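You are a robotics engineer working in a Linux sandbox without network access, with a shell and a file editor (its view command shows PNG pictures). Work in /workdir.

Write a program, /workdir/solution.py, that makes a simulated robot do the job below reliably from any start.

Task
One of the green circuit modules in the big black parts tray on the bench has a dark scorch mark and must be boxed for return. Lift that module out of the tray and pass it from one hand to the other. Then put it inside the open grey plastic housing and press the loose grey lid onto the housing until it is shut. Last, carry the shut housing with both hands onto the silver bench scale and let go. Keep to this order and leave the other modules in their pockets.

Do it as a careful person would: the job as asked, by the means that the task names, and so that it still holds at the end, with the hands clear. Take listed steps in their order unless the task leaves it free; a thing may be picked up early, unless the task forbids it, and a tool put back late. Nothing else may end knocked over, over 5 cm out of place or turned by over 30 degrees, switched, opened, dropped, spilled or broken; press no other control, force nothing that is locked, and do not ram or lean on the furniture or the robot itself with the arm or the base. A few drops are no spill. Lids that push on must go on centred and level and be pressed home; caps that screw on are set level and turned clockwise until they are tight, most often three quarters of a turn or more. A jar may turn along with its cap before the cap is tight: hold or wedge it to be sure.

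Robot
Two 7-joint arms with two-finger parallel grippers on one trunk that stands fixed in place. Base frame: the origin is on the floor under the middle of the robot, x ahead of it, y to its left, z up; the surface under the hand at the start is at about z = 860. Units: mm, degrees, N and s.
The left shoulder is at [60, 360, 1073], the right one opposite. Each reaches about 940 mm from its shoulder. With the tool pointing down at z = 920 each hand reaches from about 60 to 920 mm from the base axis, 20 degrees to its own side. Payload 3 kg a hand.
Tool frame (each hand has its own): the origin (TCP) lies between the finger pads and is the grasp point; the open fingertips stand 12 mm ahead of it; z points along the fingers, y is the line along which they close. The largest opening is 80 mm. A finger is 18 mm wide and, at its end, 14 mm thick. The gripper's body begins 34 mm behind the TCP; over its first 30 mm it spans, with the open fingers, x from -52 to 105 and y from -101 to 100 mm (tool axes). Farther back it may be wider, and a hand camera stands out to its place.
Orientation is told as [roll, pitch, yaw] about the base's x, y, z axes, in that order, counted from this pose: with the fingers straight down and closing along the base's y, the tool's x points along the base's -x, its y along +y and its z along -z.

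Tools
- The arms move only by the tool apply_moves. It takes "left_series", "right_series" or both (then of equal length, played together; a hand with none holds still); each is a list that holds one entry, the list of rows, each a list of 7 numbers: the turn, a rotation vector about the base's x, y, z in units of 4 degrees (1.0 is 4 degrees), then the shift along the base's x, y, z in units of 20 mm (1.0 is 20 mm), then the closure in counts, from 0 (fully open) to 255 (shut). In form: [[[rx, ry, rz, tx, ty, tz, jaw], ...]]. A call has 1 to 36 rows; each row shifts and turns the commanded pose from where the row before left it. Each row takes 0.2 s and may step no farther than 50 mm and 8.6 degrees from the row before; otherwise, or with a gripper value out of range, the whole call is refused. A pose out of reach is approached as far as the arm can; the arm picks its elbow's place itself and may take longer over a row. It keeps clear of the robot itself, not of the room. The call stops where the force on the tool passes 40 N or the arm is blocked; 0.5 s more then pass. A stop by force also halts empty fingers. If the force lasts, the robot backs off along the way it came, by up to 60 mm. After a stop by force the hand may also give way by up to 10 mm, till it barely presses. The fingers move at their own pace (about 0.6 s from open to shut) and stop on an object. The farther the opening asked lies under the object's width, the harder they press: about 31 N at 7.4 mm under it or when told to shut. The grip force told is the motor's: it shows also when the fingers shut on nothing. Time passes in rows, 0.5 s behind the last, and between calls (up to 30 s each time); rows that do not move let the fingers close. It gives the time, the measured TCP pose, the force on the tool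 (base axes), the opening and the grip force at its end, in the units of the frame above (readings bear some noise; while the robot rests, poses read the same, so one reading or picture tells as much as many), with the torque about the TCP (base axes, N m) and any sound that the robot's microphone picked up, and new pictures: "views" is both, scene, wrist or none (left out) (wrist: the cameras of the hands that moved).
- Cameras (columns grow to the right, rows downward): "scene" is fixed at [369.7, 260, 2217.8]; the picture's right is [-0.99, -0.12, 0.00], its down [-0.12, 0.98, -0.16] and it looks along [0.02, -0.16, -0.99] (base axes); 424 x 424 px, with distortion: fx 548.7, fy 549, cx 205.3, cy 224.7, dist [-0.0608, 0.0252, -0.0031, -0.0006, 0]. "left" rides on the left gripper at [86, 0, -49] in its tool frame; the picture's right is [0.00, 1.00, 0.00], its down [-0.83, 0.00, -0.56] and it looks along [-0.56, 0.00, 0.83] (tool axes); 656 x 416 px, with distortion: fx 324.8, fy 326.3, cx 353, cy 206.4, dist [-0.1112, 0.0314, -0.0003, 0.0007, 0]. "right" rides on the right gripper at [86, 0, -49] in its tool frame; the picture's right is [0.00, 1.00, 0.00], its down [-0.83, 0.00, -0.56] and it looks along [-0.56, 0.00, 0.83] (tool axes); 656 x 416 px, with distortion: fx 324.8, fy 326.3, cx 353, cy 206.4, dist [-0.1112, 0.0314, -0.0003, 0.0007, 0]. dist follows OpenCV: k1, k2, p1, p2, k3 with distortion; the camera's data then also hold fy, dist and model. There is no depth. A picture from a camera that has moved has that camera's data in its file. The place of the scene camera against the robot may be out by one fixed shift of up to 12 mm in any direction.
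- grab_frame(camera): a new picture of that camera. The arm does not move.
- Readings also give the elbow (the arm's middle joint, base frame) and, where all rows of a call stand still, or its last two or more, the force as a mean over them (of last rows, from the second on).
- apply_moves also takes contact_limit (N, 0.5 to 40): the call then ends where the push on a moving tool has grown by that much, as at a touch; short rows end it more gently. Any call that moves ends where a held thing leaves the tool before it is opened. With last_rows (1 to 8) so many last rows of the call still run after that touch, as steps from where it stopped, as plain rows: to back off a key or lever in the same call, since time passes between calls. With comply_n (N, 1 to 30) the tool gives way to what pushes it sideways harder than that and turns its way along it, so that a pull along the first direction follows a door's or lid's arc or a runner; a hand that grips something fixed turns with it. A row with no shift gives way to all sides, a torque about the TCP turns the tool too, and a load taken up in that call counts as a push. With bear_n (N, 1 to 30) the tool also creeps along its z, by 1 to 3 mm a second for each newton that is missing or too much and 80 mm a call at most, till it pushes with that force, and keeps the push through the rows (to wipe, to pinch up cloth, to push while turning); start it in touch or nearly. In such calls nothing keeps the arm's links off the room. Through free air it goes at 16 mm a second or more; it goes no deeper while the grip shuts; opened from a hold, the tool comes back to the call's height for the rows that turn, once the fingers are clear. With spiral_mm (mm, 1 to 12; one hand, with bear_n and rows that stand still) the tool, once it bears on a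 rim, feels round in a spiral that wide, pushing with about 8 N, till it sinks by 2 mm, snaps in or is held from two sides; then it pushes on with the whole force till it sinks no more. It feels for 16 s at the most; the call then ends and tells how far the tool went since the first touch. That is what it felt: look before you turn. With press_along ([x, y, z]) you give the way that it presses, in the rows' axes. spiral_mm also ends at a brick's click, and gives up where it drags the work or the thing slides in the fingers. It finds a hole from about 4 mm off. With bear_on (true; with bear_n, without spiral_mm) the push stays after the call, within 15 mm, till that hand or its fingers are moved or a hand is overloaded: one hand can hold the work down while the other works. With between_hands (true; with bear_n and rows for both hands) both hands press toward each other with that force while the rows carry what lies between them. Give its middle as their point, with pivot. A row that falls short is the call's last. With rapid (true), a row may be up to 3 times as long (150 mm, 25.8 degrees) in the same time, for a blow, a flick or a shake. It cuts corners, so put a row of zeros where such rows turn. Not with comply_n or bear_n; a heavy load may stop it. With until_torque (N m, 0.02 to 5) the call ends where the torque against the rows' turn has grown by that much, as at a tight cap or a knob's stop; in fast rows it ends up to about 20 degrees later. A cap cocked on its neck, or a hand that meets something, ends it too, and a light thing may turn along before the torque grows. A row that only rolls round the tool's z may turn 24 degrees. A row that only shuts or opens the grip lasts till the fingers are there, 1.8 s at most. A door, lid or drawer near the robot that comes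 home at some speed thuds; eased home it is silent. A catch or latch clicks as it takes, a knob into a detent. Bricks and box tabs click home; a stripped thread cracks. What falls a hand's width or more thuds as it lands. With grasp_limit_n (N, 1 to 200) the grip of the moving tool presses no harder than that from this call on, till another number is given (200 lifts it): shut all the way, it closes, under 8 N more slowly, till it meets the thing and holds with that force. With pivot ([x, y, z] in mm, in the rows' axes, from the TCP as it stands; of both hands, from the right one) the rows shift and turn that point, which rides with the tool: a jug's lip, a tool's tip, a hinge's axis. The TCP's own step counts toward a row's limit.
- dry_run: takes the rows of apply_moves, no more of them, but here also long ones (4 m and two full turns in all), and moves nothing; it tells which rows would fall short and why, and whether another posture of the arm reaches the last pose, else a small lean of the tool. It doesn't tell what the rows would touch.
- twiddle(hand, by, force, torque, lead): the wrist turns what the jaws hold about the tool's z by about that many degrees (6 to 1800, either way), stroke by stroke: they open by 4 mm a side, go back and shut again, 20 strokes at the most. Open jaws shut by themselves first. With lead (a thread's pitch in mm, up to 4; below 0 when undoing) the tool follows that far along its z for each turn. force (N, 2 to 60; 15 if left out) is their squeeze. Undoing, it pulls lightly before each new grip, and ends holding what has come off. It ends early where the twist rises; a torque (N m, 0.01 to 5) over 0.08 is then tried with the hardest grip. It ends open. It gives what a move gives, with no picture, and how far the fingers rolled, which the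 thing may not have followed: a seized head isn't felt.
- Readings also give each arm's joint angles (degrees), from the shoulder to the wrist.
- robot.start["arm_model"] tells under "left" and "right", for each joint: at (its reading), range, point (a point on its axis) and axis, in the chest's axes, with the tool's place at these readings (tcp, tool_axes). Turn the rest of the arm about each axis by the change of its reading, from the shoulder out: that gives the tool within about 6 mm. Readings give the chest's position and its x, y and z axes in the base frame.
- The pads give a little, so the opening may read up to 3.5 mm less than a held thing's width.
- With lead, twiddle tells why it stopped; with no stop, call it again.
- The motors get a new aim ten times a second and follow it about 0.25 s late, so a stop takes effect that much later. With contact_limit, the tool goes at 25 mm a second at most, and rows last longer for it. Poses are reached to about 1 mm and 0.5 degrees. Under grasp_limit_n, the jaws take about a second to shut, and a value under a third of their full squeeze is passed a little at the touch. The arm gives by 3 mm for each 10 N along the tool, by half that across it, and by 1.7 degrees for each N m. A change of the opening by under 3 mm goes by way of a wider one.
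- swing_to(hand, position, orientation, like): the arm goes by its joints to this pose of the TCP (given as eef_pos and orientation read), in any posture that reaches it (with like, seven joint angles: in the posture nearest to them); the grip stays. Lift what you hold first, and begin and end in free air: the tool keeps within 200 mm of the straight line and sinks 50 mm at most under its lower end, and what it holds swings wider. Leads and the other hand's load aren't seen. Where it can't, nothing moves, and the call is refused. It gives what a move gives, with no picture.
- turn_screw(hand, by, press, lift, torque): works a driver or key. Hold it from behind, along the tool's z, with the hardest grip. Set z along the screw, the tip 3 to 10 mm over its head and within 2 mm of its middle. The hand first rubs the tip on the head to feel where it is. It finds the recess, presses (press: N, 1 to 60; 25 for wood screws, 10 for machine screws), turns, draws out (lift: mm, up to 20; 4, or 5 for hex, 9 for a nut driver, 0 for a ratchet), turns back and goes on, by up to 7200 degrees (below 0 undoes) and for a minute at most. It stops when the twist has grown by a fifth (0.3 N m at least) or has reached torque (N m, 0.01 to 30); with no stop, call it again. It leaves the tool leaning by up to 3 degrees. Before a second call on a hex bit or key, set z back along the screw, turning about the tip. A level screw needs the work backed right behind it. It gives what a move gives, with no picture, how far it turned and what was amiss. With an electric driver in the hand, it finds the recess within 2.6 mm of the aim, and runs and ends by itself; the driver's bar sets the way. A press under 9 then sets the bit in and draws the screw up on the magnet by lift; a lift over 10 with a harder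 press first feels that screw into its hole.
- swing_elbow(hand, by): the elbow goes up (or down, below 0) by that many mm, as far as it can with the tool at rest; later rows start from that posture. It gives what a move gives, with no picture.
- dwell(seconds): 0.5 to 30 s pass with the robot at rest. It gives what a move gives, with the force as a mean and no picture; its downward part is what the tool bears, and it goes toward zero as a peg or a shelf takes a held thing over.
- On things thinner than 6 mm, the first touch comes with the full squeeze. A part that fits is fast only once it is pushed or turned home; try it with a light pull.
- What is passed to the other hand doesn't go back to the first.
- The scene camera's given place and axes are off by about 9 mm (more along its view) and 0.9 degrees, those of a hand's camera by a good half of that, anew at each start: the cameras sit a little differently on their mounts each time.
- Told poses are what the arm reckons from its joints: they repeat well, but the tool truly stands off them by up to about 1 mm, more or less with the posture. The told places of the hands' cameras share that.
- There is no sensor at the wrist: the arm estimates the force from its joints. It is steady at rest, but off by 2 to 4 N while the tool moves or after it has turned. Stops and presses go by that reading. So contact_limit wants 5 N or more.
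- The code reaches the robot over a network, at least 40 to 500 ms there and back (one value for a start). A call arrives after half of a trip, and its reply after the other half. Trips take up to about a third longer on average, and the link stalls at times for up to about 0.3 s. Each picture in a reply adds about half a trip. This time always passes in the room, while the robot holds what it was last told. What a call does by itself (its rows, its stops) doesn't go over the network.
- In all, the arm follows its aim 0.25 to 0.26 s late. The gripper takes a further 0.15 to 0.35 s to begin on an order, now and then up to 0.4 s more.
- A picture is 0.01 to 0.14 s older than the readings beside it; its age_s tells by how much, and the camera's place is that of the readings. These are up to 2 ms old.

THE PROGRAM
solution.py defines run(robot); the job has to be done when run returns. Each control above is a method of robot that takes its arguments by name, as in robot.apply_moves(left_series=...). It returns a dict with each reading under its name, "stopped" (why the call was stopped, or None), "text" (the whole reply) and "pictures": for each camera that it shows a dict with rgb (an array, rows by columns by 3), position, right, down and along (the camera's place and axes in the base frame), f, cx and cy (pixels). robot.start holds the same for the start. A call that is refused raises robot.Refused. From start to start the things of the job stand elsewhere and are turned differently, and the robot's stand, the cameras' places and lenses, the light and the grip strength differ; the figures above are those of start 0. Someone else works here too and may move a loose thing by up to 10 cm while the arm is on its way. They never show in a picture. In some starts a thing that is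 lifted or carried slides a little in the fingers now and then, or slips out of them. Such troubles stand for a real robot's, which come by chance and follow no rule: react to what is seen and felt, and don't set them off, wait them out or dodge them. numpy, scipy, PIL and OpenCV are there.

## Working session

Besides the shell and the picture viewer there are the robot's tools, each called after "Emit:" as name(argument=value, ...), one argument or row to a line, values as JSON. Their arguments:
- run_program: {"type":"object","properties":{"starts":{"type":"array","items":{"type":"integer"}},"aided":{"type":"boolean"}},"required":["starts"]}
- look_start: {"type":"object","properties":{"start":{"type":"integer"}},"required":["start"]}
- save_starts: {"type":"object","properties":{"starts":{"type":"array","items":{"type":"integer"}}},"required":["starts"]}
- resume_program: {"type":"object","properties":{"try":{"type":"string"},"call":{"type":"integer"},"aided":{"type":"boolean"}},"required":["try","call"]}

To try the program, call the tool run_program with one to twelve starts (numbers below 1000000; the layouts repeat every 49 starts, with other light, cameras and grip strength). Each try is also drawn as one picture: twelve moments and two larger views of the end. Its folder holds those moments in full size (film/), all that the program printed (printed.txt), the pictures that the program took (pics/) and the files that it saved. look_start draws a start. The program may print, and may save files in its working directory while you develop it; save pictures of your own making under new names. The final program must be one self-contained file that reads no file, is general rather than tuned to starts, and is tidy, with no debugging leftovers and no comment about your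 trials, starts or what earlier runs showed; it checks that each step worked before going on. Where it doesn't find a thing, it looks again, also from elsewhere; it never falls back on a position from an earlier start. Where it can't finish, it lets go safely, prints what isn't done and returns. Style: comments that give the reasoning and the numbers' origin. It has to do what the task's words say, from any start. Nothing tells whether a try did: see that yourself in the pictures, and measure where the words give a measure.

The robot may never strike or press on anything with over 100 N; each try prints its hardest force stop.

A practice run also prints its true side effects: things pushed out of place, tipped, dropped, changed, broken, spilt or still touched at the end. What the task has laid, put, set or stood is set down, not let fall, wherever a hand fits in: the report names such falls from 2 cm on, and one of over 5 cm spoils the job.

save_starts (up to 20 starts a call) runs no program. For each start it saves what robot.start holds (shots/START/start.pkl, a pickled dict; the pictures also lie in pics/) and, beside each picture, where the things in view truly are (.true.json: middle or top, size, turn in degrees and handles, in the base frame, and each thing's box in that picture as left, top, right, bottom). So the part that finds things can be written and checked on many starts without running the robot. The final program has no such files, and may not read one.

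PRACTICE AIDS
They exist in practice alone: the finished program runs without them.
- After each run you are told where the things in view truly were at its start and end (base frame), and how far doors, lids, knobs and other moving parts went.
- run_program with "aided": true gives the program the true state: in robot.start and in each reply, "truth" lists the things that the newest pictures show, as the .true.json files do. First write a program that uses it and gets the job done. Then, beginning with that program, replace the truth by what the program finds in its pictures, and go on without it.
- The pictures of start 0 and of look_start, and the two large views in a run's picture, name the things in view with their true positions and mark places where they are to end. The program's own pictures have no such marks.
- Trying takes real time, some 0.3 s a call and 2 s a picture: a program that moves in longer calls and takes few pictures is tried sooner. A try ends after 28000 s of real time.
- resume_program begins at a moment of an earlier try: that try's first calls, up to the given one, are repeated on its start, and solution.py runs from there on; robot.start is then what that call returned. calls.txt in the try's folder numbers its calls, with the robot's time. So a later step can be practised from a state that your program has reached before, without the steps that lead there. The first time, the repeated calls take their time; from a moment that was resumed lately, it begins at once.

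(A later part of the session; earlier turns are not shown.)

```bash
cd /workdir; cat src/p1_geo.py src/p2_arms.py
```

```text
"""Box the scorched module, shut the housing and carry it onto the bench scale.

Lengths are in mm and angles in degrees. Poses are 4x4 matrices in the base frame.
"""
import itertools
from collections import namedtuple

import cv2
import numpy as np
import scipy.fft
from scipy.ndimage import gaussian_filter, gaussian_filter1d
from scipy.optimize import least_squares
from scipy.spatial.transform import Rotation

LEFT, RIGHT = 'left', 'right'
HANDS = (LEFT, RIGHT)
BENCH = 860.0


class Setback(Exception):
    """A step did not go as planned; the job looks afresh and goes on from what it sees."""


# ---------------------------------------------------------------- poses

inv = np.linalg.inv
DOWN = np.diag([-1.0, 1.0, -1.0, 1.0])      # the tool at orientation [0, 0, 0]


def frame(x=0.0, y=0.0, z=0.0, yaw=0.0, pitch=0.0, roll=0.0):
    pose = np.eye(4)
    pose[:3, :3] = Rotation.from_euler('xyz', [roll, pitch, yaw], degrees=True).as_matrix()
    pose[:3, 3] = x, y, z
    return pose


def twist(step):
    """The pose of a shift and a rotation vector, six numbers."""
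    pose = np.eye(4)
    pose[:3, :3] = Rotation.from_rotvec(step[3:], degrees=True).as_matrix()
    pose[:3, 3] = step[:3]
    return pose


def untwist(pose):
    return np.r_[pose[:3, 3], Rotation.from_matrix(pose[:3, :3]).as_rotvec(degrees=True)]


def apart(one, other):
    """Distance and angle between two poses."""
    step = untwist(inv(one) @ other)
    return np.linalg.norm(step[:3]), np.linalg.norm(step[3:])


def tip(x, y, z, yaw=0.0, pitch=0.0):
    """The tool with the middle of its fingertips (12 ahead of the TCP) at x, y, z.

    At yaw 0 the camera is on the -x side; a positive pitch raises it.
    """
    return frame(x, y, z, yaw, pitch) @ DOWN @ frame(z=-12)


def up(pose, height):
    return frame(z=height) @ pose


def carry(pose, points):
    """Points given in a frame, or in each of several, told in that frame's parent."""
    return points @ np.swapaxes(pose[..., :3, :3], -1, -2) + pose[..., None, :3, 3]


def wrap(angle):
    return (angle + 180) % 360 - 180


def yaw_of(pose):
    return np.degrees(np.arctan2(pose[1, 0], pose[0, 0]))


def tilt_of(pose):
    return np.degrees(np.arccos(np.clip(pose[2, 2], -1, 1)))


def level(pose):
    return frame(*pose[:3, 3], yaw_of(pose))


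def way_between(start, end, bow=0.0):
    """Level poses from one to another, on a line that bows out along x by so much."""
    turn = wrap(yaw_of(end) - yaw_of(start))
    return np.array([frame(*start[:3, 3] + share * (end[:3, 3] - start[:3, 3])
                           + (bow * np.sin(np.pi * share), 0, 0), yaw_of(start) + share * turn)
                     for share in np.linspace(0, 1, 9)])


# ---------------------------------------------------------------- the parts and how they are held
# Sizes are those of the parts themselves. Each frame lies under the middle of its part, the
# lid's on top of it. The module's connector and the lid's window are both on the +y side.

HOUSING = np.array([51.0, 64.0, 38.0])      # half width, half length, height
LID = np.array([55.0, 68.0, 10.0])
SCALE = np.array([85.0, 110.0, 18.0])
FLOOR = 4.0                                 # the housing's floor
SHUT = 41.5                                 # top of the shut lid: the walls and its plate
TARE_BUTTON = np.array([55.0, -85.5, 18.0])
TRAY_HEIGHT, TESTER_HEIGHT, STAND_HEIGHT = 105.0, 73.0, 48.0

Grip = namedtuple('Grip', 'pose opening width')     # tool in the part's frame, jaws open, jaws shut

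# The connector (44 x 16, 20 high) is all that stands out of a pocket. Holding its -x end and
# leaning that way leaves the notched side of the board free for the other hand.
CONNECTOR = Grip(tip(-28, 43, 19, 0, -14), 30, 15.6)
# The board is 86 x 112, but only 74 across from its notch: the one span that the jaws can take.
NOTCH = Grip(tip(28, -18.5, 4, 180, -17), 80, 73.5)
# One finger in the lid's window, the other on its edge. The camera is raised clear of the tray.
WINDOW = Grip(tip(33.5, 45.6, -5, -90, 18), 56, 43.0)

# A finger (14 thick) does not fit in the 4.5 gap between module and wall. So the module goes in
# +y edge first, tilted just so far that the finger on its -y edge stays over the wall. With the
# low edge at y = 52, the tilted connector and the high edge both clear the walls by about 3.
SEAT = frame(-41.5, 53, FLOOR) @ twist([0, 0, 0, -13.5, -7.5, 0]) @ frame(43, -56, 0)


# ---------------------------------------------------------------- room for the arms

SHOULDER = {LEFT: np.array([60.0, 360.0, 1073.0]), RIGHT: np.array([60.0, -360.0, 1073.0])}
# An obstacle: a rectangle, grown all round by a radius, that stands up to a z in the base frame.
Box = namedtuple('Box', 'pose half_x half_y radius top')


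def hand_points(opening):
    """Points on the hull of the gripper, in the tool frame."""
    def swept(profile, ys):
        return [(x, y, z) for x, z in profile for y in ys]
    pad = opening / 2
    points = swept([(-9, 12), (9, 12), (-9, -5), (9, -5)], (-pad - 14, -pad, pad, pad + 14))
    points += swept([(-11, -23), (11, -23)], (-pad - 25, pad + 25))
    points += swept([(s * x, z) for s in (-1, 1) for x, z in ((17, -34), (27, -55), (32, -80))],
                    np.linspace(-101, 101, 9))                                   # body
    points += swept([(-52, -45), (-52, -83)], (-17, 17))                         # block at its back
    points += swept([(90, -47), (72, -56), (110, -70), (90, -83)], (-25, 0, 25))  # camera
    points += [(50 * np.cos(a), 50 * np.sin(a), z)
               for a in np.arange(8) * np.pi / 4 for z in (-105, -170)]          # wrist
    return np.array(points, float)


def outline(half_x, half_y, z=0.0):
    """Points round a rectangle, about 25 apart."""
    xs, ys = (np.linspace(-half, half, int(half / 12) + 2) for half in (half_x, half_y))
    return np.array([(x, y, z) for x in xs for y in ys if abs(x) == half_x or abs(y) == half_y])


def outside(excess):
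    """Signed distance from a box, given by how much each coordinate exceeds the box's."""
    return np.linalg.norm(np.maximum(excess, 0), axis=-1) + np.minimum(excess.max(-1), 0)


def clearance(poses, points, boxes):
    """For each pose, the least distance from the points that it carries to any of the boxes."""
    least = np.full(np.shape(poses)[:-2], 200.0)
    for box in boxes:
        local = carry(inv(box.pose) @ poses, points)
        out = np.abs(local[..., :2]) - (box.half_x, box.half_y)
        out = np.stack([outside(out) - box.radius, local[..., 2] + box.pose[2, 3] - box.top], -1)
        least = np.minimum(least, outside(out).min(-1))
    return least


def wrist_of(hand, poses):
    """The last joint's place and the wrist's middle (207 behind the TCP, then 88 aside)."""
    along = poses[..., :3, 2]
    joint = poses[..., :3, 3] - 207 * along
    aside = SHOULDER[hand] - joint
    aside -= (aside * along).sum(-1, keepdims=True) * along
    return joint, joint + 88 * aside / np.linalg.norm(aside, axis=-1, keepdims=True)


def in_reach(hand, poses):
    """Whether the arm can take these poses in its natural posture, elbow up.

    Stretched, shoulder and wrist are 719 apart. The last joint ranges from -209 to 119, which
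    leaves a gap of 16 to each side of 135; 20 more allow for where the arm puts its elbow.
    """
    joint, wrist = wrist_of(hand, poses)
    stretch = np.linalg.norm(wrist - SHOULDER[hand], axis=-1)
    x, y = ((poses[..., :3, axis] * (wrist - joint)).sum(-1) for axis in (0, 1))
    roll = np.degrees(np.arctan2(y, x)) * (1 if hand == LEFT else -1)
    return (stretch > 200) & (stretch < 708) & (np.abs(wrap(roll - 135)) > 36)


def room(hand, poses, opening, boxes):
    """The gripper's clearance at these poses; far below zero where the arm cannot get there."""
    return np.where(in_reach(hand, poses), clearance(poses, hand_points(opening), boxes), -200.0)


# ---------------------------------------------------------------- moving the arms

def split(hand, pose):
    """An orientation as a lean (rotation vector) and a yaw that lies in the last joint's range."""
    along = pose[:3, 2]
    axis = np.cross([0, 0, -1], along)
    sine = np.linalg.norm(axis)
    lean = axis / max(sine, 1e-9) * np.degrees(np.arctan2(sine, -along[2]))
    bearing = pose[:2, 3] - SHOULDER[hand][:2]
    middle = np.degrees(np.arctan2(bearing[1], bearing[0])) + (-45 if hand == LEFT else 45)
    yaw = yaw_of(twist([0, 0, 0, *-lean]) @ pose @ DOWN)
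    return np.r_[lean, middle + wrap(yaw - middle)]


def join(place, angles):
    return twist([*place, *angles[:3]]) @ frame(yaw=angles[3]) @ DOWN


class Arms:
    """Turns poses into rows, and keeps the latest readings."""

    def __init__(self, robot):
        self.robot = robot
        self.now = robot.start
        self.jaw = {hand: 0 for hand in HANDS}

    def pose(self, hand):
        roll, pitch, yaw = self.now[hand + '_orientation']
        return frame(*self.now[hand + '_eef_pos'], yaw, pitch, roll) @ DOWN

    def width(self, hand):
        return self.now[hand + '_gripper_width']

    def rows(self, ways, step):
        """Rows through each hand's poses, at most step mm and 7.5 degrees (of 8.6 allowed) each."""
        rows = {hand: [] for hand in ways}
        for leg in range(len(next(iter(ways.values()))) - 1):
            ends = {hand: [np.r_[pose[:3, 3], split(hand, pose)] for pose in way[leg:leg + 2]]
                    for hand, way in ways.items()}
            count = int(np.ceil(max(max(np.linalg.norm((b - a)[:3]) / step,
                                        (np.linalg.norm((b - a)[3:6]) + abs((b - a)[6])) / 7.5)
                                    for a, b in ends.values())))
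            for hand, (a, b) in ends.items():
                poses = [join(point[:3], point[3:]) for point in np.linspace(a, b, count + 1)]
                for before, after in zip(poses, poses[1:]):
                    turn = untwist(after @ inv(before))[3:]
                    shift = after[:3, 3] - before[:3, 3]
                    rows[hand].append([*(turn / 4).tolist(), *(shift / 20).tolist(), self.jaw[hand]])
        return rows

    def play(self, rows, **options):
        """Plays rows, 36 to a call, and tells why the robot stopped early, if it did."""
        for first in range(0, len(next(iter(rows.values()))), 36):
            series = {hand + '_series': [rows[hand][first:first + 36]] for hand in rows}
            self.now = self.robot.apply_moves(**series, **options)
            if self.now['stopped']:
                return self.now['stopped']
        return None

    def move(self, ways, step=40):
        """Takes each hand through its poses, where nothing is to be met."""
        stopped = self.play(self.rows({hand: [self.pose(hand), *ways[hand]] for hand in ways}, step))
        if stopped:
            raise Setback(f'a move was stopped ({stopped})')
        for hand, way in ways.items():
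            distance, angle = apart(self.pose(hand), way[-1])
            if distance > 8 or angle > 4:
                raise Setback(f'the {hand} hand fell short by {distance:.0f} mm')

    def feel(self, ways, limit=6, step=5):
        """Goes slowly through the poses, till a touch. Returns how many mm were left to go."""
        self.play(self.rows({hand: [self.pose(hand), *ways[hand]] for hand in ways}, step),
                  contact_limit=limit)
        return max(apart(self.pose(hand), way[-1])[0] for hand, way in ways.items())

    def jaws(self, openings, squeeze=200):
        """Sets the openings (0: shut and squeeze). The fingers need up to 0.75 + 0.6 s for it."""
        for hand, opening in openings.items():
            self.jaw[hand] = round(255 * (1 - opening / 80))
        self.play({hand: [[0] * 6 + [self.jaw[hand]]] * 6 for hand in openings}, grasp_limit_n=squeeze)
```

```bash
cd /workdir; cat src/p3_sight.py
```

```text
# ---------------------------------------------------------------- what the parts look like

# Points on a part's edges, the edges' directions there, the blocks (two corners each) that may
# hide them, and the height of the face by which the part is searched for.
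Model = namedtuple('Model', 'points tangents blocks face')


def polygon(corners, z, rounding=2.0):
    """Points 3 apart along the sides, short of the corners, each with its side's direction."""
    rows = []
    for a, b in zip(np.array(corners, float), np.roll(corners, -1, 0)):
        length = np.linalg.norm(b - a)
        along = (b - a) / length
        rows += [(*a + s * along, z, *along, 0)
                 for s in np.linspace(rounding, length - rounding, int((length - 2 * rounding) / 3) + 1)]
    return rows


def rectangle(x0, x1, y0, y1, z, rounding=2.0):
    return polygon([(x0, y0), (x1, y0), (x1, y1), (x0, y1)], z, rounding)


def border(half_x, half_y, z, rounding=2.0):
    return rectangle(-half_x, half_x, -half_y, half_y, z, rounding)


def circle(x, y, radius, z):
    return [(x + radius * np.cos(a), y + radius * np.sin(a), z, -np.sin(a), np.cos(a), 0)
            for a in np.arange(16) * np.pi / 8]


def posts(corners, *heights):
    return [(x, y, z, 0, 0, 1) for x, y in corners for z in heights]


def solid(*blocks):
    """Blocks given as x0, x1, y0, y1, z0, z1."""
    return np.array(blocks, float).reshape(-1, 3, 2).swapaxes(1, 2)


def model(edges, blocks, face):
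    edges = np.array(edges, float)
    return Model(edges[:, :3], edges[:, 3:], solid(*blocks), face)


def lid_model(top, edges=(), blocks=()):
    """Plate (3 thick), skirt, window and label."""
    window = (-43.2, 11, 32.3, 56.2)
    round_window = ((-54.5, 54.5, -67.5, 32.3), (-54.5, 54.5, 56.2, 67.5),
                    (-54.5, -43.2, 0, 60), (11, 54.5, 0, 60))
    return model([*border(54.5, 67.5, top), *border(55, 68, top - 10, 5), *rectangle(*window, top),
                  *rectangle(*window, top - 3), *rectangle(4, 44.4, -64.5, -46.1, top), *edges],
                 [*((*sides, top - 10, top) for sides in round_window), *blocks], top)


def module_model(edges):
    """Board, connector (with its light rim), shielding can, white block, large chip and coil."""
    tops = [(-38.6, 7.3, 34.3, 52, 30), (19, 37.8, -47.6, -25.8, 14.8),
            (19.7, 32.8, -3.6, 7.3, 14.8), (-23.1, -1, 4.2, 20.2, 13.2)]
    return model([*polygon(BOARD, 10), *(row for top in tops for row in rectangle(*top)), *edges,
                  *rectangle(-36.5, 5.2, 36.1, 49.9, 30), *circle(-26, -26, 7.4, 16.3), *circle(-26, -26, 10, 16)],
                 [(-43, 43, -56, 18, 0, 10), (-43, 11, -56, 56, 0, 10), (-33, -19, -33, -19, 10, 16),
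                  *((*sides, 10, top) for *sides, top in tops)], 10)


BOARD = [(-43, -56), (43, -56), (43, 18), (11, 18), (11, 56), (-43, 56)]
MODELS = {
    'housing': model(border(50.6, 63.5, 38, 7) + border(47.5, 60.4, 38, 5) + border(50.6, 63.5, 0, 7),
                     [(-50.6, -47.5, -63.5, 63.5, 0, 38), (47.5, 50.6, -63.5, 63.5, 0, 38),
                      (-50.6, 50.6, -63.5, -60.4, 0, 38), (-50.6, 50.6, 60.4, 63.5, 0, 38),
                      (-50.6, 50.6, -63.5, 63.5, 0, FLOOR)], 38),
    'lid': lid_model(0),
    'shut housing': lid_model(SHUT, border(50.6, 63.5, 0, 7), [(-50.6, 50.6, -63.5, 63.5, 0, 38)]),
    'scale': model(border(83.4, 108.4, 18.5, 18) + border(84.7, 109.6, 0, 20)
                   + rectangle(-30, 30, -98, -74, 18.5) + circle(*TARE_BUTTON[:2], 9, 18.5),
                   [(-83.4, 83.4, -108.4, 108.4, 0, 18.5), (-84.7, 84.7, -109.6, 109.6, 0, 16)], 18.5),
    'module': module_model([]),
    # From the hand that holds it, the module is seen nearly edge-on: its sides tell the most.
    'held module': module_model(polygon(BOARD, 0) + polygon(BOARD, 8.4) + circle(-26, -26, 10, 10)
                                + posts(BOARD, *np.linspace(1.5, 7, 9)))}
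# A finger in the tool frame, counted from its pad's face: the end, and the shank that slants out.
FINGER = solid((-9, 9, 0, 15, -6, 12), (-10, 10, 6, 25, -20, -3), (-11, 11, 12, 40, -34, -18))


def hidden(points, eye, blocks):
    """Which points have one of the blocks between them and the eye."""
    rays = (eye - points)[:, None]
    rays = np.where(np.abs(rays) < 1e-6, 1e-6, rays)
    # The blocks are taken a little small, so that they do not hide their own edges.
    low, high = ((blocks[:, side] + inset - points[:, None]) / rays for side, inset in ((0, 0.3), (1, -0.3)))
    enter, leave = np.minimum(low, high).max(-1), np.maximum(low, high).min(-1)
    return ((enter < leave) & (leave > 0) & (enter < 1)).any(1)


# ---------------------------------------------------------------- pictures

class Shot:
    """A hand camera's picture, with the parts of it that the fingers cover."""

    def __init__(self, picture, tool, opening, mount, tint):
        self.rgb = (picture['rgb'] / tint).astype(np.float32)
        self.told = frame(*picture['position'])
        axes = np.column_stack([picture['right'], picture['down'], picture['along']])
        self.told[:3, :3] = Rotation.from_matrix(axes).as_matrix()
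        self.pose = self.told @ mount
        self.focus = np.array([picture['f'], picture['fy']])
        self.middle = np.array([picture['cx'], picture['cy']])
        self.distortion = picture['dist']
        self.in_the_way = []
        self.free = np.ones(self.rgb.shape[:2], np.float32)
        for half in (tool, tool @ frame(yaw=180)):
            self.cover(half @ frame(y=opening / 2), FINGER)

    def project(self, points):
        """Pixels of points in the base frame; far outside the picture for those behind it."""
        local = carry(inv(self.pose), points)
        x, y = (np.clip(local[..., i] / np.maximum(local[..., 2], 1), -2, 2) for i in (0, 1))
        k1, k2, p1, p2, k3 = self.distortion
        r2 = x * x + y * y
        gain = 1 + r2 * (k1 + r2 * (k2 + r2 * k3)) + 2 * p1 * y + 2 * p2 * x
        return np.stack([x * gain + p2 * r2, y * gain + p1 * r2], -1) * self.focus + self.middle

    def cover(self, pose, blocks):
        """Notes something that stands in front of what is looked for."""
        self.in_the_way.append((pose, blocks))
        for block in blocks:
            corners = self.project(carry(pose, np.array(list(itertools.product(*block.T)))))
            cv2.fillConvexPoly(self.free, cv2.convexHull(corners.astype(np.int32)), 0)

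    def sees(self, points, pose, blocks):
        """Which of a part's points are in the picture, and not behind itself or anything else."""
        pixels = self.project(carry(pose, points))
        seen = ((pixels > 3) & (pixels < np.array(self.free.shape[::-1]) - 4)).all(1)
        for place, solid_ in [(pose, blocks), *self.in_the_way]:
            seen &= ~hidden(carry(inv(place) @ pose, points), (inv(place) @ self.pose)[:3, 3], solid_)
        return seen

    def colours(self, pixels):
        return cv2.remap(self.rgb, pixels.astype(np.float32), None, cv2.INTER_LINEAR,
                         borderMode=cv2.BORDER_REPLICATE)

    def plan_view(self, xs, ys, z):
        """What lies at this height, drawn as from straight above: colours, and where it is seen."""
        pixels = self.project(np.stack(np.broadcast_arrays(xs[:, None], ys, z), -1)).astype(np.float32)
        return self.colours(pixels), cv2.remap(self.free, pixels, None, cv2.INTER_LINEAR) > 0.99

    def patch(self, model, pose, x0, x1, y0, y1):
        """Colours at those points of a patch of a part's face that are in view, 2 apart."""
        points = np.array([(x, y, model.face + 0.5)
                           for x in np.arange(x0, x1 + 1, 2) for y in np.arange(y0, y1 + 1, 2)])
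        return self.colours(self.project(carry(pose, points))[None])[0, self.sees(points, pose, model.blocks)]


def bench_colour(shot):
    """The bench is neutral and light, and fills most of a picture from above."""
    colours = shot.rgb[shot.free > 0]
    low, high = np.percentile(colours[:, 1], (60, 90))
    return np.median(colours[(colours[:, 1] >= low) & (colours[:, 1] <= high)], 0)


def greenish(colours):
    """A board has 12 % less blue than green, the bench as much and the tray 8 % more."""
    red, green, blue = np.moveaxis(colours, -1, 0)
    return (blue < 0.945 * green) & (blue > 0.7 * green) & (red < 1.04 * green) & (green > 50)


# ---------------------------------------------------------------- finding and measuring a part

FAINT = 0.015       # change of brightness per pixel, as a share, at which an edge counts half


def candidates(model, shot, xs, ys, z, allowed):
    """Level poses at this z, best first, whose face lies along the edges of the picture.

    Edges are written as complex numbers with their direction doubled, so that both flanks count
    alike and texture cancels. One FFT per yaw then scores every place, on cells twice as large.
    """
    colours, seen = shot.plan_view(xs, ys, z + model.face)
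    dx, dy = np.gradient(np.log(cv2.GaussianBlur(colours.mean(-1), (0, 0), 0.8) + 15))
    slope = (dx + 1j * dy) * cv2.erode(seen.astype(np.uint8), np.ones((5, 5)))
    field = slope ** 2 / (np.abs(slope) ** 2 + FAINT ** 2)
    field = (gaussian_filter(field, 1.0) - gaussian_filter(field, 5.0))[::2, ::2]    # drops soft shadows
    cell, (rows, columns) = 2 * (xs[1] - xs[0]), field.shape
    shape = [scipy.fft.next_fast_len(size + int(140 / cell)) for size in field.shape]
    spectrum = scipy.fft.fft2(field.astype(np.complex64), shape)
    on_face = model.points[:, 2] == model.face
    places, tangents = (v[on_face, 0] + 1j * v[on_face, 1] for v in (model.points, model.tangents))
    best, best_yaw = np.zeros(field.shape, np.float32), np.zeros(field.shape)
    for yaw in range(0, 360, 3):
        turn = np.exp(1j * np.radians(yaw))
        template = np.zeros(shape, np.complex64)
        cells = -places * turn / cell
        np.add.at(template, (np.rint(cells.real).astype(int), np.rint(cells.imag).astype(int)),
                  -np.conj(tangents * turn) ** 2)
        score = scipy.fft.ifft2(spectrum * scipy.fft.fft2(template)).real[:rows, :columns]
        best_yaw[score > best] = yaw
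        best = np.maximum(best, score)
    best *= (allowed(colours) & seen)[::2, ::2]
    peaks = np.argwhere((best == cv2.dilate(best, np.ones((15, 15)))) & (best > 0))
    return [frame(xs[2 * i], ys[2 * j], z, best_yaw[i, j]) for i, j in sorted(peaks, key=lambda p: -best[tuple(p)])]


def clues(model, pose, shot, slack):
    """Looks across each visible point of the model for edges nearby that run the same way.

    Returns, per point: how a small twist of the part moves it across its edge (pixels per mm or
    degree), and the offsets (pixels) and strengths (0 to 1) of the five best edges there.
    """
    places = carry(pose, model.points)
    pixels = shot.project(places)
    ahead = shot.project(places + 0.1 * model.tangents @ pose[:3, :3].T) - pixels
    per_mm = shot.focus[0] / np.maximum(carry(inv(shot.pose), places)[:, 2], 1)
    length = np.linalg.norm(ahead, axis=1)
    keep = shot.sees(model.points, pose, model.blocks) & (length > 0.025 * per_mm)      # not end-on
    if not keep.any():
        return np.zeros((0, 6)), np.zeros((0, 5)), np.zeros((0, 5))
    # The models are good to a few tenths of a mm, so no step needs to be finer than half a mm.
    step = np.maximum(per_mm[keep] / 2, 1)[:, None]
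    pixels, along = pixels[keep], ahead[keep] / length[keep, None] * step
    across = along[:, ::-1] * (1, -1)
    nudges = np.array([twist(nudge) for nudge in np.eye(6) * 0.1])
    rates = ((shot.project(carry(pose @ nudges, model.points[keep])) - pixels) * across).sum(-1).T / 0.1 / step ** 2
    reach = np.clip(2.5 * np.linalg.norm(rates * slack, axis=1), 4, 60)[:, None]
    offsets = np.arange(-np.ceil(reach.max()) - 2, np.ceil(reach.max()) + 2.1, 0.5)
    lines = pixels[:, None] + offsets[:, None] * across[:, None]
    strips = np.array([shot.colours(lines + shift * along[:, None]) for shift in range(-3, 4)])
    strips = gaussian_filter1d(strips, 1.2, axis=2)
    profiles = strips.mean(0)
    light = np.linalg.norm(profiles, axis=-1) + 25
    slopes = np.linalg.norm(np.gradient(profiles, 0.5, axis=1), axis=-1) / light
    unevenness = np.linalg.norm(strips.std(0), axis=-1) / light      # along the edge
    before, here, after = slopes[:, :-2], slopes[:, 1:-1], slopes[:, 2:]
    peak = (here > before) & (here >= after) & (np.abs(offsets[1:-1]) < reach)
    strengths = peak * here ** 2 / (here ** 2 + FAINT ** 2 + (1.5 * unevenness[:, 1:-1]) ** 2)
    offsets = offsets[1:-1] + 0.25 * (after - before) / np.maximum(2 * here - before - after, 1e-6)
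    best = np.argsort(-strengths * np.exp(-0.5 * (offsets / reach) ** 2), axis=1)[:, :5]
    return rates, *(np.take_along_axis(values, best, 1) for values in (offsets, strengths))


def fit(model, guess, shots, slack):
    """The pose near the guess whose edges lie on those of the pictures: (pose, support, points seen).

    Slack tells how far off the guess may be, in mm and degrees about the part's own axes. A rim
    has two edges close together, and a plain descent may settle on the wrong one. So each round
    sets out from many scattered poses and keeps the best, with a narrower window each time.
    """
    slack, pose = np.array(slack, float), guess
    prior = np.diag(slack ** -2.0)
    noise = np.random.default_rng(0).standard_normal((120, 6))
    noise[0] = 0
    for scatter, windows in ((25, (8, 5, 3, 2)), (5, (3, 2, 1.4, 1)), (2, (1.4, 1, 0.8)), (0, (0.8, 0.7, 0.7))):
        found = [clues(model, pose, shot, slack if scatter > 2 else slack / 4) for shot in shots]
        rates, offsets, strengths = (np.concatenate(values) for values in zip(*found))
        if len(rates) < 20:
            return guess, 0.0, len(rates)
        home = untwist(inv(pose) @ guess)
        steps = np.zeros((1, 6))
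        if scatter:
            spread = inv(rates.T @ rates / len(rates) / scatter ** 2 + prior)
            steps = noise @ np.linalg.cholesky(spread).T
        for window in windows:
            misses = offsets - (steps @ rates.T)[..., None]
            pulls = strengths * np.exp(-0.5 * (misses / window) ** 2)
            # Neighbouring points share their errors, so eight of them count as one.
            pulls /= (pulls.sum(-1, keepdims=True) + 0.3) * window ** 2 * 8
            normal = np.einsum('mn,ni,nj->mij', pulls.sum(-1), rates, rates, optimize=True) + prior
            right = (pulls * offsets).sum(-1) @ rates + prior @ home
            steps = np.linalg.solve(normal, right[..., None])[..., 0]
        misses = offsets - (steps @ rates.T)[..., None]
        support = (strengths * np.exp(-0.5 * (misses / max(window, 1)) ** 2)).max(-1)
        best = np.argmax(support.sum(1) / 8 - 0.5 * (((steps - home) / slack) ** 2).sum(1))
        pose = pose @ twist(steps[best])
    return pose, support[best].mean(), len(rates)


def solve_mount(shots, poses):
    """The camera's true place on its mount, from a level thing on the bench as fitted in each shot."""
    seen = [inv(shot.pose) @ pose for shot, pose in zip(shots, poses)]

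    def misfit(values):
        thing = frame(*values[6:8], BENCH, values[8])
        errors = [untwist(inv(thing) @ shot.told @ twist(values[:6]) @ relative) / (0.5, 0.5, 0.7, 0.3, 0.3, 0.15)
                  for shot, relative in zip(shots, seen)]
        return np.r_[np.ravel(errors), values[:6] / (4, 4, 4, 0.5, 0.5, 0.5)]
    result = least_squares(misfit, [0] * 6 + [*poses[0][:2, 3], yaw_of(poses[0])], loss='soft_l1')
    return twist(result.x[:6]), frame(*result.x[6:8], BENCH, result.x[8]), result.fun[:-6].reshape(-1, 6)


def marked(name, pose, shot):
    """Whether the face shows what marks this part out. A mark that is out of view passes."""
    def tone(*sides):
        greens = shot.patch(MODELS[name], pose, *sides)[:, 1]
        return np.median(greens) if len(greens) > 8 else np.nan
    if name == 'module':        # green along the edges, and a middle that is far darker
        margin = np.concatenate([shot.patch(MODELS[name], pose, *sides)
                                 for sides in ((-34, 32, -54, -50), (18, 34, 11, 15), (-24, 0, 23, 25))])
        return len(margin) > 20 and greenish(margin).mean() > 0.5 and \
            not tone(-20, 8, -14, -6) > 0.7 * np.median(margin[:, 1])
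    if name == 'scale':         # the black button
        return not tone(48, 62, -91, -80) > 0.75 * tone(35, 43, -95, -75)
    if name == 'housing':
        return True
    return not tone(30, 43, -63, -48) < 1.12 * tone(20, 44, -42, -30)       # the white label


def largest_blob(mask):
    mask = cv2.morphologyEx(mask.astype(np.uint8), cv2.MORPH_OPEN, np.ones((5, 5)))
    _, labels, stats, _ = cv2.connectedComponentsWithStats(mask)
    if len(stats) < 2 or stats[1:, cv2.CC_STAT_AREA].max() < 400:
        raise Setback('the tray and the tester cannot be made out')
    return labels == 1 + stats[1:, cv2.CC_STAT_AREA].argmax()


def furniture(shot):
    """The x of the bench's near edge, and the boxes of tray and tester, which stand square to it."""
    xs, ys = np.arange(50, 1000, 2.0), shot.pose[1, 3] + np.arange(-400, 450, 2.0)
    colours, seen = shot.plan_view(xs, ys, BENCH)
    light = np.median(np.where(seen, colours[..., 1], 0), 1)
    edge = xs[3 + np.argmax((light[6:] - light[:-6]) * light[6:])]      # from dim floor to light bench
    behind = (xs > edge + 100)[:, None]
    # The tray's outline is that of its foot or of its rim, which stands out 19 farther all round.
    front, left = -np.inf, np.inf
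    for z, overhang in ((BENCH, 19), (BENCH + TRAY_HEIGHT, 0)):
        colours, seen = shot.plan_view(xs, ys, z)
        _, green, blue = np.moveaxis(cv2.blur(colours, (3, 3)), -1, 0)
        tray = largest_blob(seen & behind & (green < 0.52 * bench_colour(shot)[1])
                            & (blue > 0.97 * green) & (blue < 1.3 * green))
        front = max(front, np.percentile(xs[tray.argmax(0)[tray.any(0)]], 30) - overhang)
        left = min(left, np.percentile(ys[::-1][tray[:, ::-1].argmax(1)[tray.any(1)]], 80) + overhang)
    # The tester's blue panel lies 55 up, in a case that is 20 longer and 12 wider.
    colours, seen = shot.plan_view(xs, ys, BENCH + 55)
    rows, columns = np.nonzero(largest_blob(seen & behind & (colours[..., 2] > 1.6 * colours[..., 0] + 10)))
    near, right = xs[rows.min()] - 20, ys[columns.min()] - 12
    return edge, {'tray': Box(frame(front + 300, left - 400, BENCH), 285, 385, 15, BENCH + TRAY_HEIGHT),
                  'tester': Box(frame(near + 150, right + 130, BENCH), 150, 130, 0, BENCH + TESTER_HEIGHT)}
```

```bash
cd /workdir; cat src/p4_plan.py
```

```text
# ---------------------------------------------------------------- plans for a given layout

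ENOUGH, AMPLE = 7.0, 13.0       # clearance to go ahead with, and to aim for where there is a choice
CORNER_WIDTH = 30.0             # opening at which the pads meet the two walls of a corner
LIFT = 45.0                     # two-handed carry: well over the scale and its button, yet low
BOWS = (0, -35, -70)            # a way may bow toward the robot, to pass the tray's corner

Carry = namedtuple('Carry', 'grips way end')


def corner_grip(corner, lean):
    """The tool astride an upright corner of the housing, camera outward, leaning outward.

    The pads (17 high) stand proud of the fingers, so they reach the walls under the lid's skirt,
    which begins 32 up and overhangs by 4. Leaning lowers the camera, so the pads then go higher.
    """
    sx, sy = ((1, 1), (-1, 1), (-1, -1), (1, -1))[corner % 4]
    inward = frame(sx * HOUSING[0], sy * HOUSING[1], 0, 225 + 90 * corner)
    return inward @ frame(CORNER_WIDTH / 2, 0, 13 + lean / 4, 0, -lean) @ DOWN @ frame(9, 0, -12)


def carry_room(grips, poses, boxes):
    """Clearance of both hands that hold the housing at these poses, and of wrist from wrist."""
    tools = {hand: poses @ grips[hand] for hand in HANDS}
    least = np.minimum(*(room(hand, tools[hand], CORNER_WIDTH + 24, boxes) for hand in HANDS))
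    for a, b in itertools.product(*(wrist_of(hand, tools[hand]) for hand in HANDS)):
        least = np.minimum(least, np.linalg.norm(a - b, axis=-1) - 140)     # two wrists' radii
    # Each hand stays on its own side, so that the arms do not cross.
    across = tools[LEFT][..., :3, 3] - tools[RIGHT][..., :3, 3]
    return np.where(across[..., 1] > 0.45 * np.linalg.norm(across, axis=-1), least, -200.0)


def corner_grips(right_leans):
    """Pairs of opposite corners. Upright hands clear most; a little lean parts the wrists."""
    return [{LEFT: corner_grip(corner + 2, left), RIGHT: corner_grip(corner, right)}
            for right in right_leans for left in (8, 0) for corner in range(4)]


def right_leans(scale):
    """Leaning outward adds to the right arm's reach, which a far scale calls for."""
    distance = np.linalg.norm((scale[:3, 3] - SHOULDER[RIGHT])[:2])
    return (8, 2, 16) if distance < 860 else (16, 26) if distance < 925 else (26,)


def plan_carry(housing, scale, boxes, wanted):
    """Grips and an end pose as near the scale's middle as the arms allow, or None."""
    shifts = [(0, 0)] + [(r * np.cos(a), r * np.sin(a))
                         for r in range(12, 110, 12) for a in np.arange(16) * np.pi / 8]
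    options = [(np.hypot(*shift) + 0.15 * abs(turn), shift, turn)
               for shift in shifts for turn in range(-60, 61, 15)]
    options.sort(key=lambda option: option[0])
    costs = np.array([option[0] for option in options])
    ends = np.array([frame(*scale[:2, 3] + shift, scale[2, 3] + SCALE[2], yaw_of(housing) + turn)
                     for _, shift, turn in options])
    # The housing's weight must come well inside the plate, and none of it near the tare button.
    good = (np.abs((inv(scale) @ ends)[:, :2, 3]) < SCALE[:2] - 22).all(1)
    button = carry(inv(ends) @ scale, TARE_BUTTON[None])[:, 0, :2]
    good &= (np.abs(button) - HOUSING[:2]).max(1) > 22
    ends, costs = ends[good], costs[good]
    others = [box for name, box in boxes.items() if name != 'scale']
    best, least_cost = None, np.inf
    for grips in corner_grips(right_leans(scale)):
        start = carry_room(grips, housing, boxes.values())
        if start < wanted:
            continue
        finish = carry_room(grips, ends, others)
        cost = costs + 2 * np.maximum(20 - np.minimum(start, finish), 0)
        for i in np.argsort(np.where(finish >= wanted, cost, np.inf))[:12]:
            if finish[i] < wanted or cost[i] >= least_cost:
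                break
            for bow in BOWS:
                way = way_between(up(housing, LIFT), up(ends[i], LIFT - SCALE[2]), bow)
                if min(carry_room(grips, way, boxes.values()).min(),
                       clearance(way, outline(*LID[:2]), others).min()) >= wanted:
                    best, least_cost = Carry(grips, way, ends[i]), cost[i]
                    break
    return best


def work_room(poses, steps, scale, boxes):
    """The least clearance that these steps would have, for each of several poses of the housing."""
    lid_gone = [box for name, box in boxes.items() if name != 'lid']
    rooms = {
        'module': lambda at: room(RIGHT, at @ SEAT @ NOTCH.pose, NOTCH.opening, boxes.values()),
        'lid': lambda at: room(RIGHT, up(at, SHUT) @ WINDOW.pose, WINDOW.opening, lid_gone),
        'carry': lambda at: np.max([carry_room(grips, at, lid_gone)
                                    for grips in corner_grips(right_leans(scale))], 0)}
    least = np.full(len(poses), 200.0)
    for step in steps:
        alive = least > 0
        least[alive] = np.minimum(least[alive], rooms[step](poses[alive]))
    return least


def handles(lid_on):
    """Grips by which one hand can slide the housing along the bench."""
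    if not lid_on:      # a wall, over the module's parts and beside its connector
        places = ((28, 62.3, 0), (0, -62.3, 0), (49.3, 0, 90), (-49.3, 0, 90))
        return [Grip(tip(x, y, 24, yaw + flip), 24, 3.5) for x, y, yaw in places for flip in (0, 180)]
    places = ((33.5, 44.5, 90, 56, 43.0), (-15, 62.2, 0, 22, 11.5))     # through the lid's window
    return [Grip(tip(x, y, SHUT - 6, yaw + flip), opening, width)
            for x, y, yaw, opening, width in places for flip in (0, 180)]


def plan_slide(housing, steps, scale, boxes, edge, wanted):
    """The shortest slide along the bench that makes room for the steps: (grip, way) or None."""
    x, y = housing[:2, 3]
    options = sorted((np.hypot(dx, dy) + 0.7 * abs(turn), dx, dy, turn)
                     for dx in range(-192, 61, 12) for dy in range(-156, 157, 12)
                     for turn in range(-90, 91, 10) if x + dx > edge + 55)
    footprint = outline(*HOUSING[:2], 5.0)
    halves = [np.eye(4), frame(yaw=180)] if 'module' in steps else [np.eye(4)]
    for first in range(0, len(options), 300):
        ends = np.array([frame(x + dx, y + dy, housing[2, 3], yaw_of(housing) + turn)
                         for _, dx, dy, turn in options[first:first + 300]])
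        ends = ends[clearance(ends, footprint, boxes.values()) > wanted]
        work = np.max([work_room(ends @ half, steps, scale, boxes) for half in halves], 0)
        for end in ends[work >= wanted]:
            way = way_between(housing, end)
            free = clearance(way, footprint, boxes.values())
            if free.min() < min(ENOUGH, free[0] - 1):
                continue
            grips = handles(lid_on='lid' not in steps and 'module' not in steps)
            rooms = [room(LEFT, way @ grip.pose, grip.opening, boxes.values()).min() for grip in grips]
            if max(rooms) > ENOUGH:
                return grips[np.argmax(rooms)], way
    return None
```

```bash
cd /workdir; cat src/p5_job.py
```

```text
# ---------------------------------------------------------------- the job

TRAVEL = BENCH + TRAY_HEIGHT + 25       # what is higher than this passes over all on the bench
PARK = {LEFT: tip(420, 530, 1100), RIGHT: tip(420, -500, 1100)}
SIGHT_HEIGHT = {'module': 15, 'housing': 30, 'lid': 0, 'shut housing': 35, 'scale': 18}
OTHER = {LEFT: RIGHT, RIGHT: LEFT}
CAMERA = np.array([86.0, 0.0, -49.0])   # in the tool frame; it looks 34 degrees toward the fingers


def view(target, distance, yaw, tilt):
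    """The tool pose from which the camera sees the target, so many degrees off straight down.

    The target comes 5 degrees over the picture's middle, away from the fingers.
    """
    tool = frame(yaw=yaw, pitch=34 - tilt) @ DOWN
    sight = (frame(yaw=yaw, pitch=5 - tilt) @ DOWN)[:3, 2]
    return frame(*target - distance * sight - tool[:3, :3] @ CAMERA) @ tool


class Job:
    def __init__(self, robot):
        self.arms = Arms(robot)
        self.sight = Sight(robot)
        self.at = {}                                # where each thing was last seen
        self.fixed = {}                             # boxes of the tray, the tester, the lid's stand
        self.edge = None                            # x of the bench's near edge
        self.held = {hand: None for hand in HANDS}  # (name, grip) of what each hand holds
        self.passed = False                         # whether the module has changed hands
        self.steps = ['module', 'lid', 'carry']     # what is still to do

    # ------------------------------------------------------------ getting about

    def boxes(self, *without):
        boxes = dict(self.fixed)
        boxes['scale'] = Box(self.at['scale'], *SCALE[:2] - 15, 15, BENCH + SCALE[2] + 3)
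        if 'lid' in self.steps and not self.holds(RIGHT, 'lid'):
            boxes['lid'] = Box(level(self.at['lid']), *LID[:2], 0, self.at['lid'][2, 3])
        boxes['housing'] = Box(level(self.at['housing']), *HOUSING[:2], 0, BENCH + HOUSING[2])
        return {name: box for name, box in boxes.items() if name not in without}

    def holds(self, hand, name):
        return self.held[hand] is not None and self.held[hand][0] == name

    def raised(self, hand, pose):
        """The pose lifted, if need be, till the gripper and what hangs from it can travel."""
        lowest = carry(pose, hand_points(80))[:, 2].min() - (25 if self.held[hand] else 0)
        return up(pose, max(0, TRAVEL - lowest))

    def travel(self, goals):
        """Up, across and down. A hand that is not needed gets out of the way first."""
        for hand in HANDS:
            if hand not in goals and not self.held[hand]:
                self.park(hand)
        self.fly(goals)

    def fly(self, goals):
        self.arms.move({hand: [self.raised(hand, self.arms.pose(hand)), self.raised(hand, goal), goal]
                        for hand, goal in goals.items()},
                       step=25 if any(self.held[hand] for hand in goals) else 45)

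    def park(self, hand):
        if apart(self.arms.pose(hand), PARK[hand])[0] > 20:
            self.fly({hand: PARK[hand]})

    # ------------------------------------------------------------ looking

    def look_at(self, hand, name, distance, yaws, tilts=(0, 15, 30, 45)):
        """A picture of where the thing was last seen, from the first of these views in reach."""
        target = carry(self.at[name.split()[-1]], np.array([[0, 0, SIGHT_HEIGHT[name]]]))[0]
        for tilt, yaw in itertools.product(tilts, yaws):
            pose = view(target, distance, yaw, tilt)
            if in_reach(hand, pose):
                self.travel({hand: pose})
                return self.sight.shot(hand, self.arms)
        raise Setback(f'the {hand} camera cannot get a view of the {name}')

    def locate(self, hand, name):
        """Finds a thing that lies free: close by where it was, else from farther off and all round."""
        if not self.held[hand] and self.arms.width(hand) < 70:
            self.arms.jaws({hand: 80})
        side = -1 if hand == LEFT else 1
        near = 300 if name == 'scale' else 210
        for yaw in (0, 60 * side, 120 * side):
            found = self.sight.find(name, self.look_at(hand, name, near, (yaw, yaw + 30 * side)))
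            if found is not None:
                moved = apart(found, self.at[name.split()[-1]])[0]
                self.at[name.split()[-1]] = found
                if moved < 30:      # else it lay too far out in the picture to be measured well
                    return found
            else:
                self.search(name)
        raise Setback(f'the {name} cannot be made out')

    def survey(self, round_=0):
        """Pictures of the whole bench, from each hand that is free."""
        x, yaw = ((450, 0), (520, 0), (400, 20))[round_ % 3]
        goals = {hand: view(np.array([x, y, BENCH]), 480, yaw * side, 8)
                 for hand, y, side in ((LEFT, 300, -1), (RIGHT, -130, 1)) if not self.held[hand]}
        self.arms.jaws({hand: 80 for hand in goals})
        for hand in HANDS:
            if hand not in goals:
                self.park(hand)
        self.fly(goals)
        return [self.sight.shot(hand, self.arms) for hand in goals]

    def search(self, name):
        for round_ in range(3):
            found = self.sight.find(name, *self.survey(round_))
            if found is not None:
                self.at[name.split()[-1]] = found
                return
        raise Setback(f'the {name} is nowhere to be seen')

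    def track(self, hands, name, guess):
        """Checks from where the hands are that a thing is about where it should be; measures it."""
        found = self.sight.track(name, guess, *(self.sight.shot(hand, self.arms) for hand in hands))
        if found is None:
            raise Setback(f'the {name} is not where it was')
        return found

    def get_bearings(self):
        shots = self.survey()
        self.fixed, self.edge = self.sight.furniture(*shots)
        for name in ('housing', 'lid', 'scale', 'module'):
            self.at[name] = self.sight.find(name, *shots)
            if self.at[name] is None:
                self.search(name)
        self.fixed['stand'] = Box(level(self.at['lid']), 0, 20, 58, BENCH + STAND_HEIGHT)
        for hand, side in ((RIGHT, 1), (LEFT, -1)):
            shots = [self.look_at(hand, 'housing', distance, [yaw * side, (yaw + 25) * side], [tilt, tilt + 15, tilt + 30])
                     for distance, yaw, tilt in ((250, 0, 30), (210, 80, 0), (250, 165, 25), (200, 40, 0))]
            self.at['housing'] = self.sight.calibrate(self.at['housing'], *shots)

    # ------------------------------------------------------------ taking hold

    def check_hold(self, hand):
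        name, grip = self.held[hand]
        if abs(self.arms.width(hand) - grip.width) > 3:
            self.held[hand] = None
            raise Setback(f'the {hand} hand does not hold the {name}')

    def grasp(self, hand, name, grip, hover=60):
        """Comes down on a thing that has just been located, after a last look from close by."""
        key = name.split()[-1]
        self.arms.jaws({hand: grip.opening})
        self.travel({hand: up(self.at[key] @ grip.pose, hover)})
        self.at[key] = self.track([hand], name, self.at[key])
        goal = self.at[key] @ grip.pose
        self.arms.move({hand: [up(goal, 28)]}, step=15)
        if self.arms.feel({hand: [up(goal, 20), goal]}) > 3.5:
            raise Setback(f'the fingers met something on their way to the {name}')
        self.arms.jaws({hand: 0})
        self.held[hand] = (name, grip)
        self.check_hold(hand)

    def let_go(self, hand, rise=45):
        opening, self.held[hand] = self.held[hand][1].opening, None
        self.arms.jaws({hand: opening})
        self.arms.move({hand: [up(self.arms.pose(hand), rise)]}, step=12)

    def in_hand(self, hand):
        """Where the held thing is in the tool frame, as the hand's own camera sees it."""
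        name, grip = self.held[hand]
        self.check_hold(hand)
        tool = self.arms.pose(hand)
        self.at[name] = self.sight.track_held(name, tool @ inv(grip.pose), self.sight.shot(hand, self.arms))
        return inv(tool) @ self.at[name]

    # ------------------------------------------------------------ making room

    def make_room(self):
        """Slides the housing, if it stands too near something for the hands to work at it."""
        name = 'housing' if 'lid' in self.steps else 'shut housing'
        for _ in range(3):
            housing, scale, boxes = level(self.at['housing']), self.at['scale'], self.boxes('housing')
            turns = np.array([housing, housing @ frame(yaw=180)][:2 if 'module' in self.steps else 1])
            # Room for all steps at once saves a later slide; in a tight spot, take them one by one.
            for count in range(len(self.steps), 0, -1):
                work = work_room(turns, self.steps[:count], scale, boxes)
                if work.max() >= ENOUGH:
                    self.at['housing'] = turns[work.argmax()]
                    return
                slide = (plan_slide(housing, self.steps[:count], scale, boxes, self.edge, AMPLE) or
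                         plan_slide(housing, self.steps[:count], scale, boxes, self.edge, ENOUGH + 2))
                if slide:
                    break
            else:
                break
            grip, way = slide
            self.grasp(LEFT, name, grip, hover=90)
            # Bearing down by a millimetre (3 N) keeps the housing on the bench.
            short = self.arms.feel({LEFT: [up(pose @ grip.pose, -1) for pose in way[1:]]}, limit=15)
            self.at['housing'] = level(self.arms.pose(LEFT) @ inv(grip.pose))
            self.let_go(LEFT)
            if short > 6:
                raise Setback('the housing met something as it slid')
            self.locate(LEFT, name)
        raise Setback('there is no room to work at the housing')

    # ------------------------------------------------------------ the module

    def pass_over(self):
        """The right hand takes the module from the left, low over the barest part of the bench."""
        spots = np.array([frame(x, y, BENCH, -90) for x in range(int(self.edge) + 80, 560, 20)
                          for y in range(-140, 300, 20)])
        spots = spots[in_reach(LEFT, up(spots, 85) @ CONNECTOR.pose)
                      & in_reach(RIGHT, up(spots, 85) @ NOTCH.pose)]
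        bare = np.minimum(clearance(spots, outline(43, 56), self.boxes().values()), 40)
        spot = up(spots[np.argmax(bare - 0.05 * np.abs(spots[:, 1, 3] - 60))], 85)
        self.travel({LEFT: spot @ CONNECTOR.pose})
        module = self.arms.pose(LEFT) @ self.in_hand(LEFT)
        self.arms.jaws({RIGHT: NOTCH.opening})
        self.fly({RIGHT: module @ frame(110, 0, 50) @ NOTCH.pose})
        self.arms.move({RIGHT: [module @ frame(50, 0, 12) @ NOTCH.pose]}, step=15)
        # The open jaws clear the board by only 3 a side, so the right hand aims by its own camera.
        module = self.track([RIGHT], 'module', module)
        if self.arms.feel({RIGHT: [module @ frame(32) @ NOTCH.pose, module @ NOTCH.pose]}) > 3:
            raise Setback('the right fingers met the module on their way in')
        self.arms.jaws({RIGHT: 0})
        self.held[RIGHT] = ('module', NOTCH)
        self.check_hold(RIGHT)
        self.passed, self.held[LEFT] = True, None
        self.arms.jaws({LEFT: CONNECTOR.opening})
        self.arms.move({LEFT: [module @ frame(-30, 0, 25) @ CONNECTOR.pose,
                               module @ frame(-70, 0, 60) @ CONNECTOR.pose]}, step=12)
        self.check_hold(RIGHT)

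    def put_module_in(self):
        grip = self.held[RIGHT][1]
        self.travel({RIGHT: up(self.at['housing'] @ SEAT @ grip.pose, 80)})
        self.at['housing'] = self.track([RIGHT], 'housing', self.at['housing'])
        goal = self.at['housing'] @ SEAT @ inv(self.in_hand(RIGHT))
        self.arms.move({RIGHT: [up(goal, 48)]}, step=12)
        if self.arms.feel({RIGHT: [up(goal, 40), up(goal, -0.5)]}, limit=5, step=4) > 5:
            raise Setback('the module met the housing on its way in')
        self.check_hold(RIGHT)
        self.at['module'] = up(self.at['housing'], FLOOR)
        self.let_go(RIGHT)

    def box_module(self):
        if not any(self.held.values()):
            self.locate(LEFT, 'housing')
            self.make_room()
            self.locate(LEFT, 'module')
            self.grasp(LEFT, 'module', CONNECTOR)
            self.arms.move({LEFT: [up(self.arms.pose(LEFT), 25)]}, step=6)
        if self.held[LEFT]:
            self.pass_over()
        self.put_module_in()
        self.locate(RIGHT, 'module')
        self.locate(RIGHT, 'housing')

    # ------------------------------------------------------------ the lid

    def shut_lid(self):
        self.make_room()
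        if not self.held[RIGHT]:
            self.locate(RIGHT, 'lid')
            self.grasp(RIGHT, 'lid', WINDOW, hover=70)
            self.arms.move({RIGHT: [up(self.arms.pose(RIGHT), 20)]}, step=6)
        self.travel({RIGHT: self.at['housing'] @ frame(0, -60, SHUT + 85) @ WINDOW.pose})
        self.at['housing'] = self.track([RIGHT], 'housing', self.at['housing'])
        grip = inv(self.in_hand(RIGHT))
        shut = up(self.at['housing'], SHUT + 0.8)
        corner = frame(-52, -65, -LID[2])
        tilted = corner @ twist([0, 0, 0, 2.5, -3.1, 0]) @ inv(corner)
        hooked = shut @ frame(-3.5, -3.5, 2.2) @ tilted @ grip
        self.arms.move({RIGHT: [up(hooked, 50), up(hooked, 18)]}, step=15)
        if self.arms.feel({RIGHT: [up(hooked, 12), hooked]}, step=4) > 3:
            raise Setback('the lid met the housing too soon')
        self.arms.move({RIGHT: [shut @ frame(4, 4, 2.2) @ tilted @ grip]}, step=2)
        self.arms.move({RIGHT: [shut @ frame(6, 6, 1.5) @ grip]}, step=1)
        self.arms.feel({RIGHT: [shut @ frame(6, 6, -3) @ grip]}, step=1)
        self.check_hold(RIGHT)
        self.at['housing'] = self.at['housing'] @ frame(5, 5)
        self.at['lid'] = up(self.at['housing'], SHUT)
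        heard = self.arms.now['text']
        self.let_go(RIGHT, rise=25)
        self.arms.jaws({RIGHT: 0})
        press = self.at['lid'] @ tip(0, 0, 0, -90, 18)
        self.arms.move({RIGHT: [up(press, 15)]}, step=15)
        self.arms.feel({RIGHT: [up(press, -8)]}, limit=18, step=3)
        heard += self.arms.now['text']
        self.arms.move({RIGHT: [up(press, 40)]}, step=15)
        if 'snap' not in heard:
            print('no snap')

    # ------------------------------------------------------------ onto the scale

    def weigh(self):
        self.locate(LEFT, 'scale')
        self.locate(RIGHT, 'shut housing')
        self.make_room()
        housing = self.at['housing']
        boxes = self.boxes('housing')
        plan = plan_carry(housing, self.at['scale'], boxes, ENOUGH) or plan_carry(housing, self.at['scale'], boxes, 3)
        if plan is None:
            raise Setback('there is no way to carry the housing to the scale')
        grips = plan.grips

        def tools(poses):
            return {hand: [pose @ grips[hand] for pose in poses] for hand in HANDS}
        self.arms.jaws({hand: CORNER_WIDTH + 24 for hand in HANDS})
        self.fly({RIGHT: up(housing, 95) @ grips[RIGHT] @ frame(25)})
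        self.fly({LEFT: up(housing, 95) @ grips[LEFT] @ frame(25)})
        housing = self.at['housing'] = self.track(HANDS, 'shut housing', housing)
        self.arms.move(tools([up(housing, 50)]), step=15)
        if self.arms.feel(tools([up(housing, 42), housing])) > 3:
            raise Setback('the fingers met something beside the housing')
        self.arms.jaws({hand: 0 for hand in HANDS}, squeeze=12)
        self.arms.play(self.arms.rows(tools([housing, up(housing, LIFT)]), 8))
        way = [up(housing, LIFT), *plan.way[1:]]
        self.arms.play(self.arms.rows(tools(way), 16))
        self.at['scale'] = self.track(HANDS, 'scale', self.at['scale'])
        self.arms.play(self.arms.rows(tools([way[-1], up(plan.end, -1.5)]), 4))
        self.arms.jaws({hand: CORNER_WIDTH + 24 for hand in HANDS})
        self.arms.move(tools([up(plan.end, 1), up(plan.end, 60)]), step=8)
        self.at['housing'] = plan.end
        self.fly({hand: PARK[hand] for hand in HANDS})
        self.locate(LEFT, 'shut housing')
        self.park(LEFT)


    def recover(self):
        for hand in HANDS:
            if self.held[hand]:
                try:
                    self.check_hold(hand)
                except Setback:
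                    pass
        for hand in HANDS:
            self.arms.play(self.arms.rows({hand: [self.arms.pose(hand), self.raised(hand, self.arms.pose(hand))]}, 12))
        self.survey()


def run(robot):
    job = Job(robot)
    job.get_bearings()
    work = {'module': job.box_module, 'lid': job.shut_lid, 'carry': job.weigh}
    for _ in range(3):
        try:
            while job.steps:
                work[job.steps[0]]()
                job.steps.pop(0)
            return
        except Setback as why:
            print('setback:', why)
            job.recover()
```

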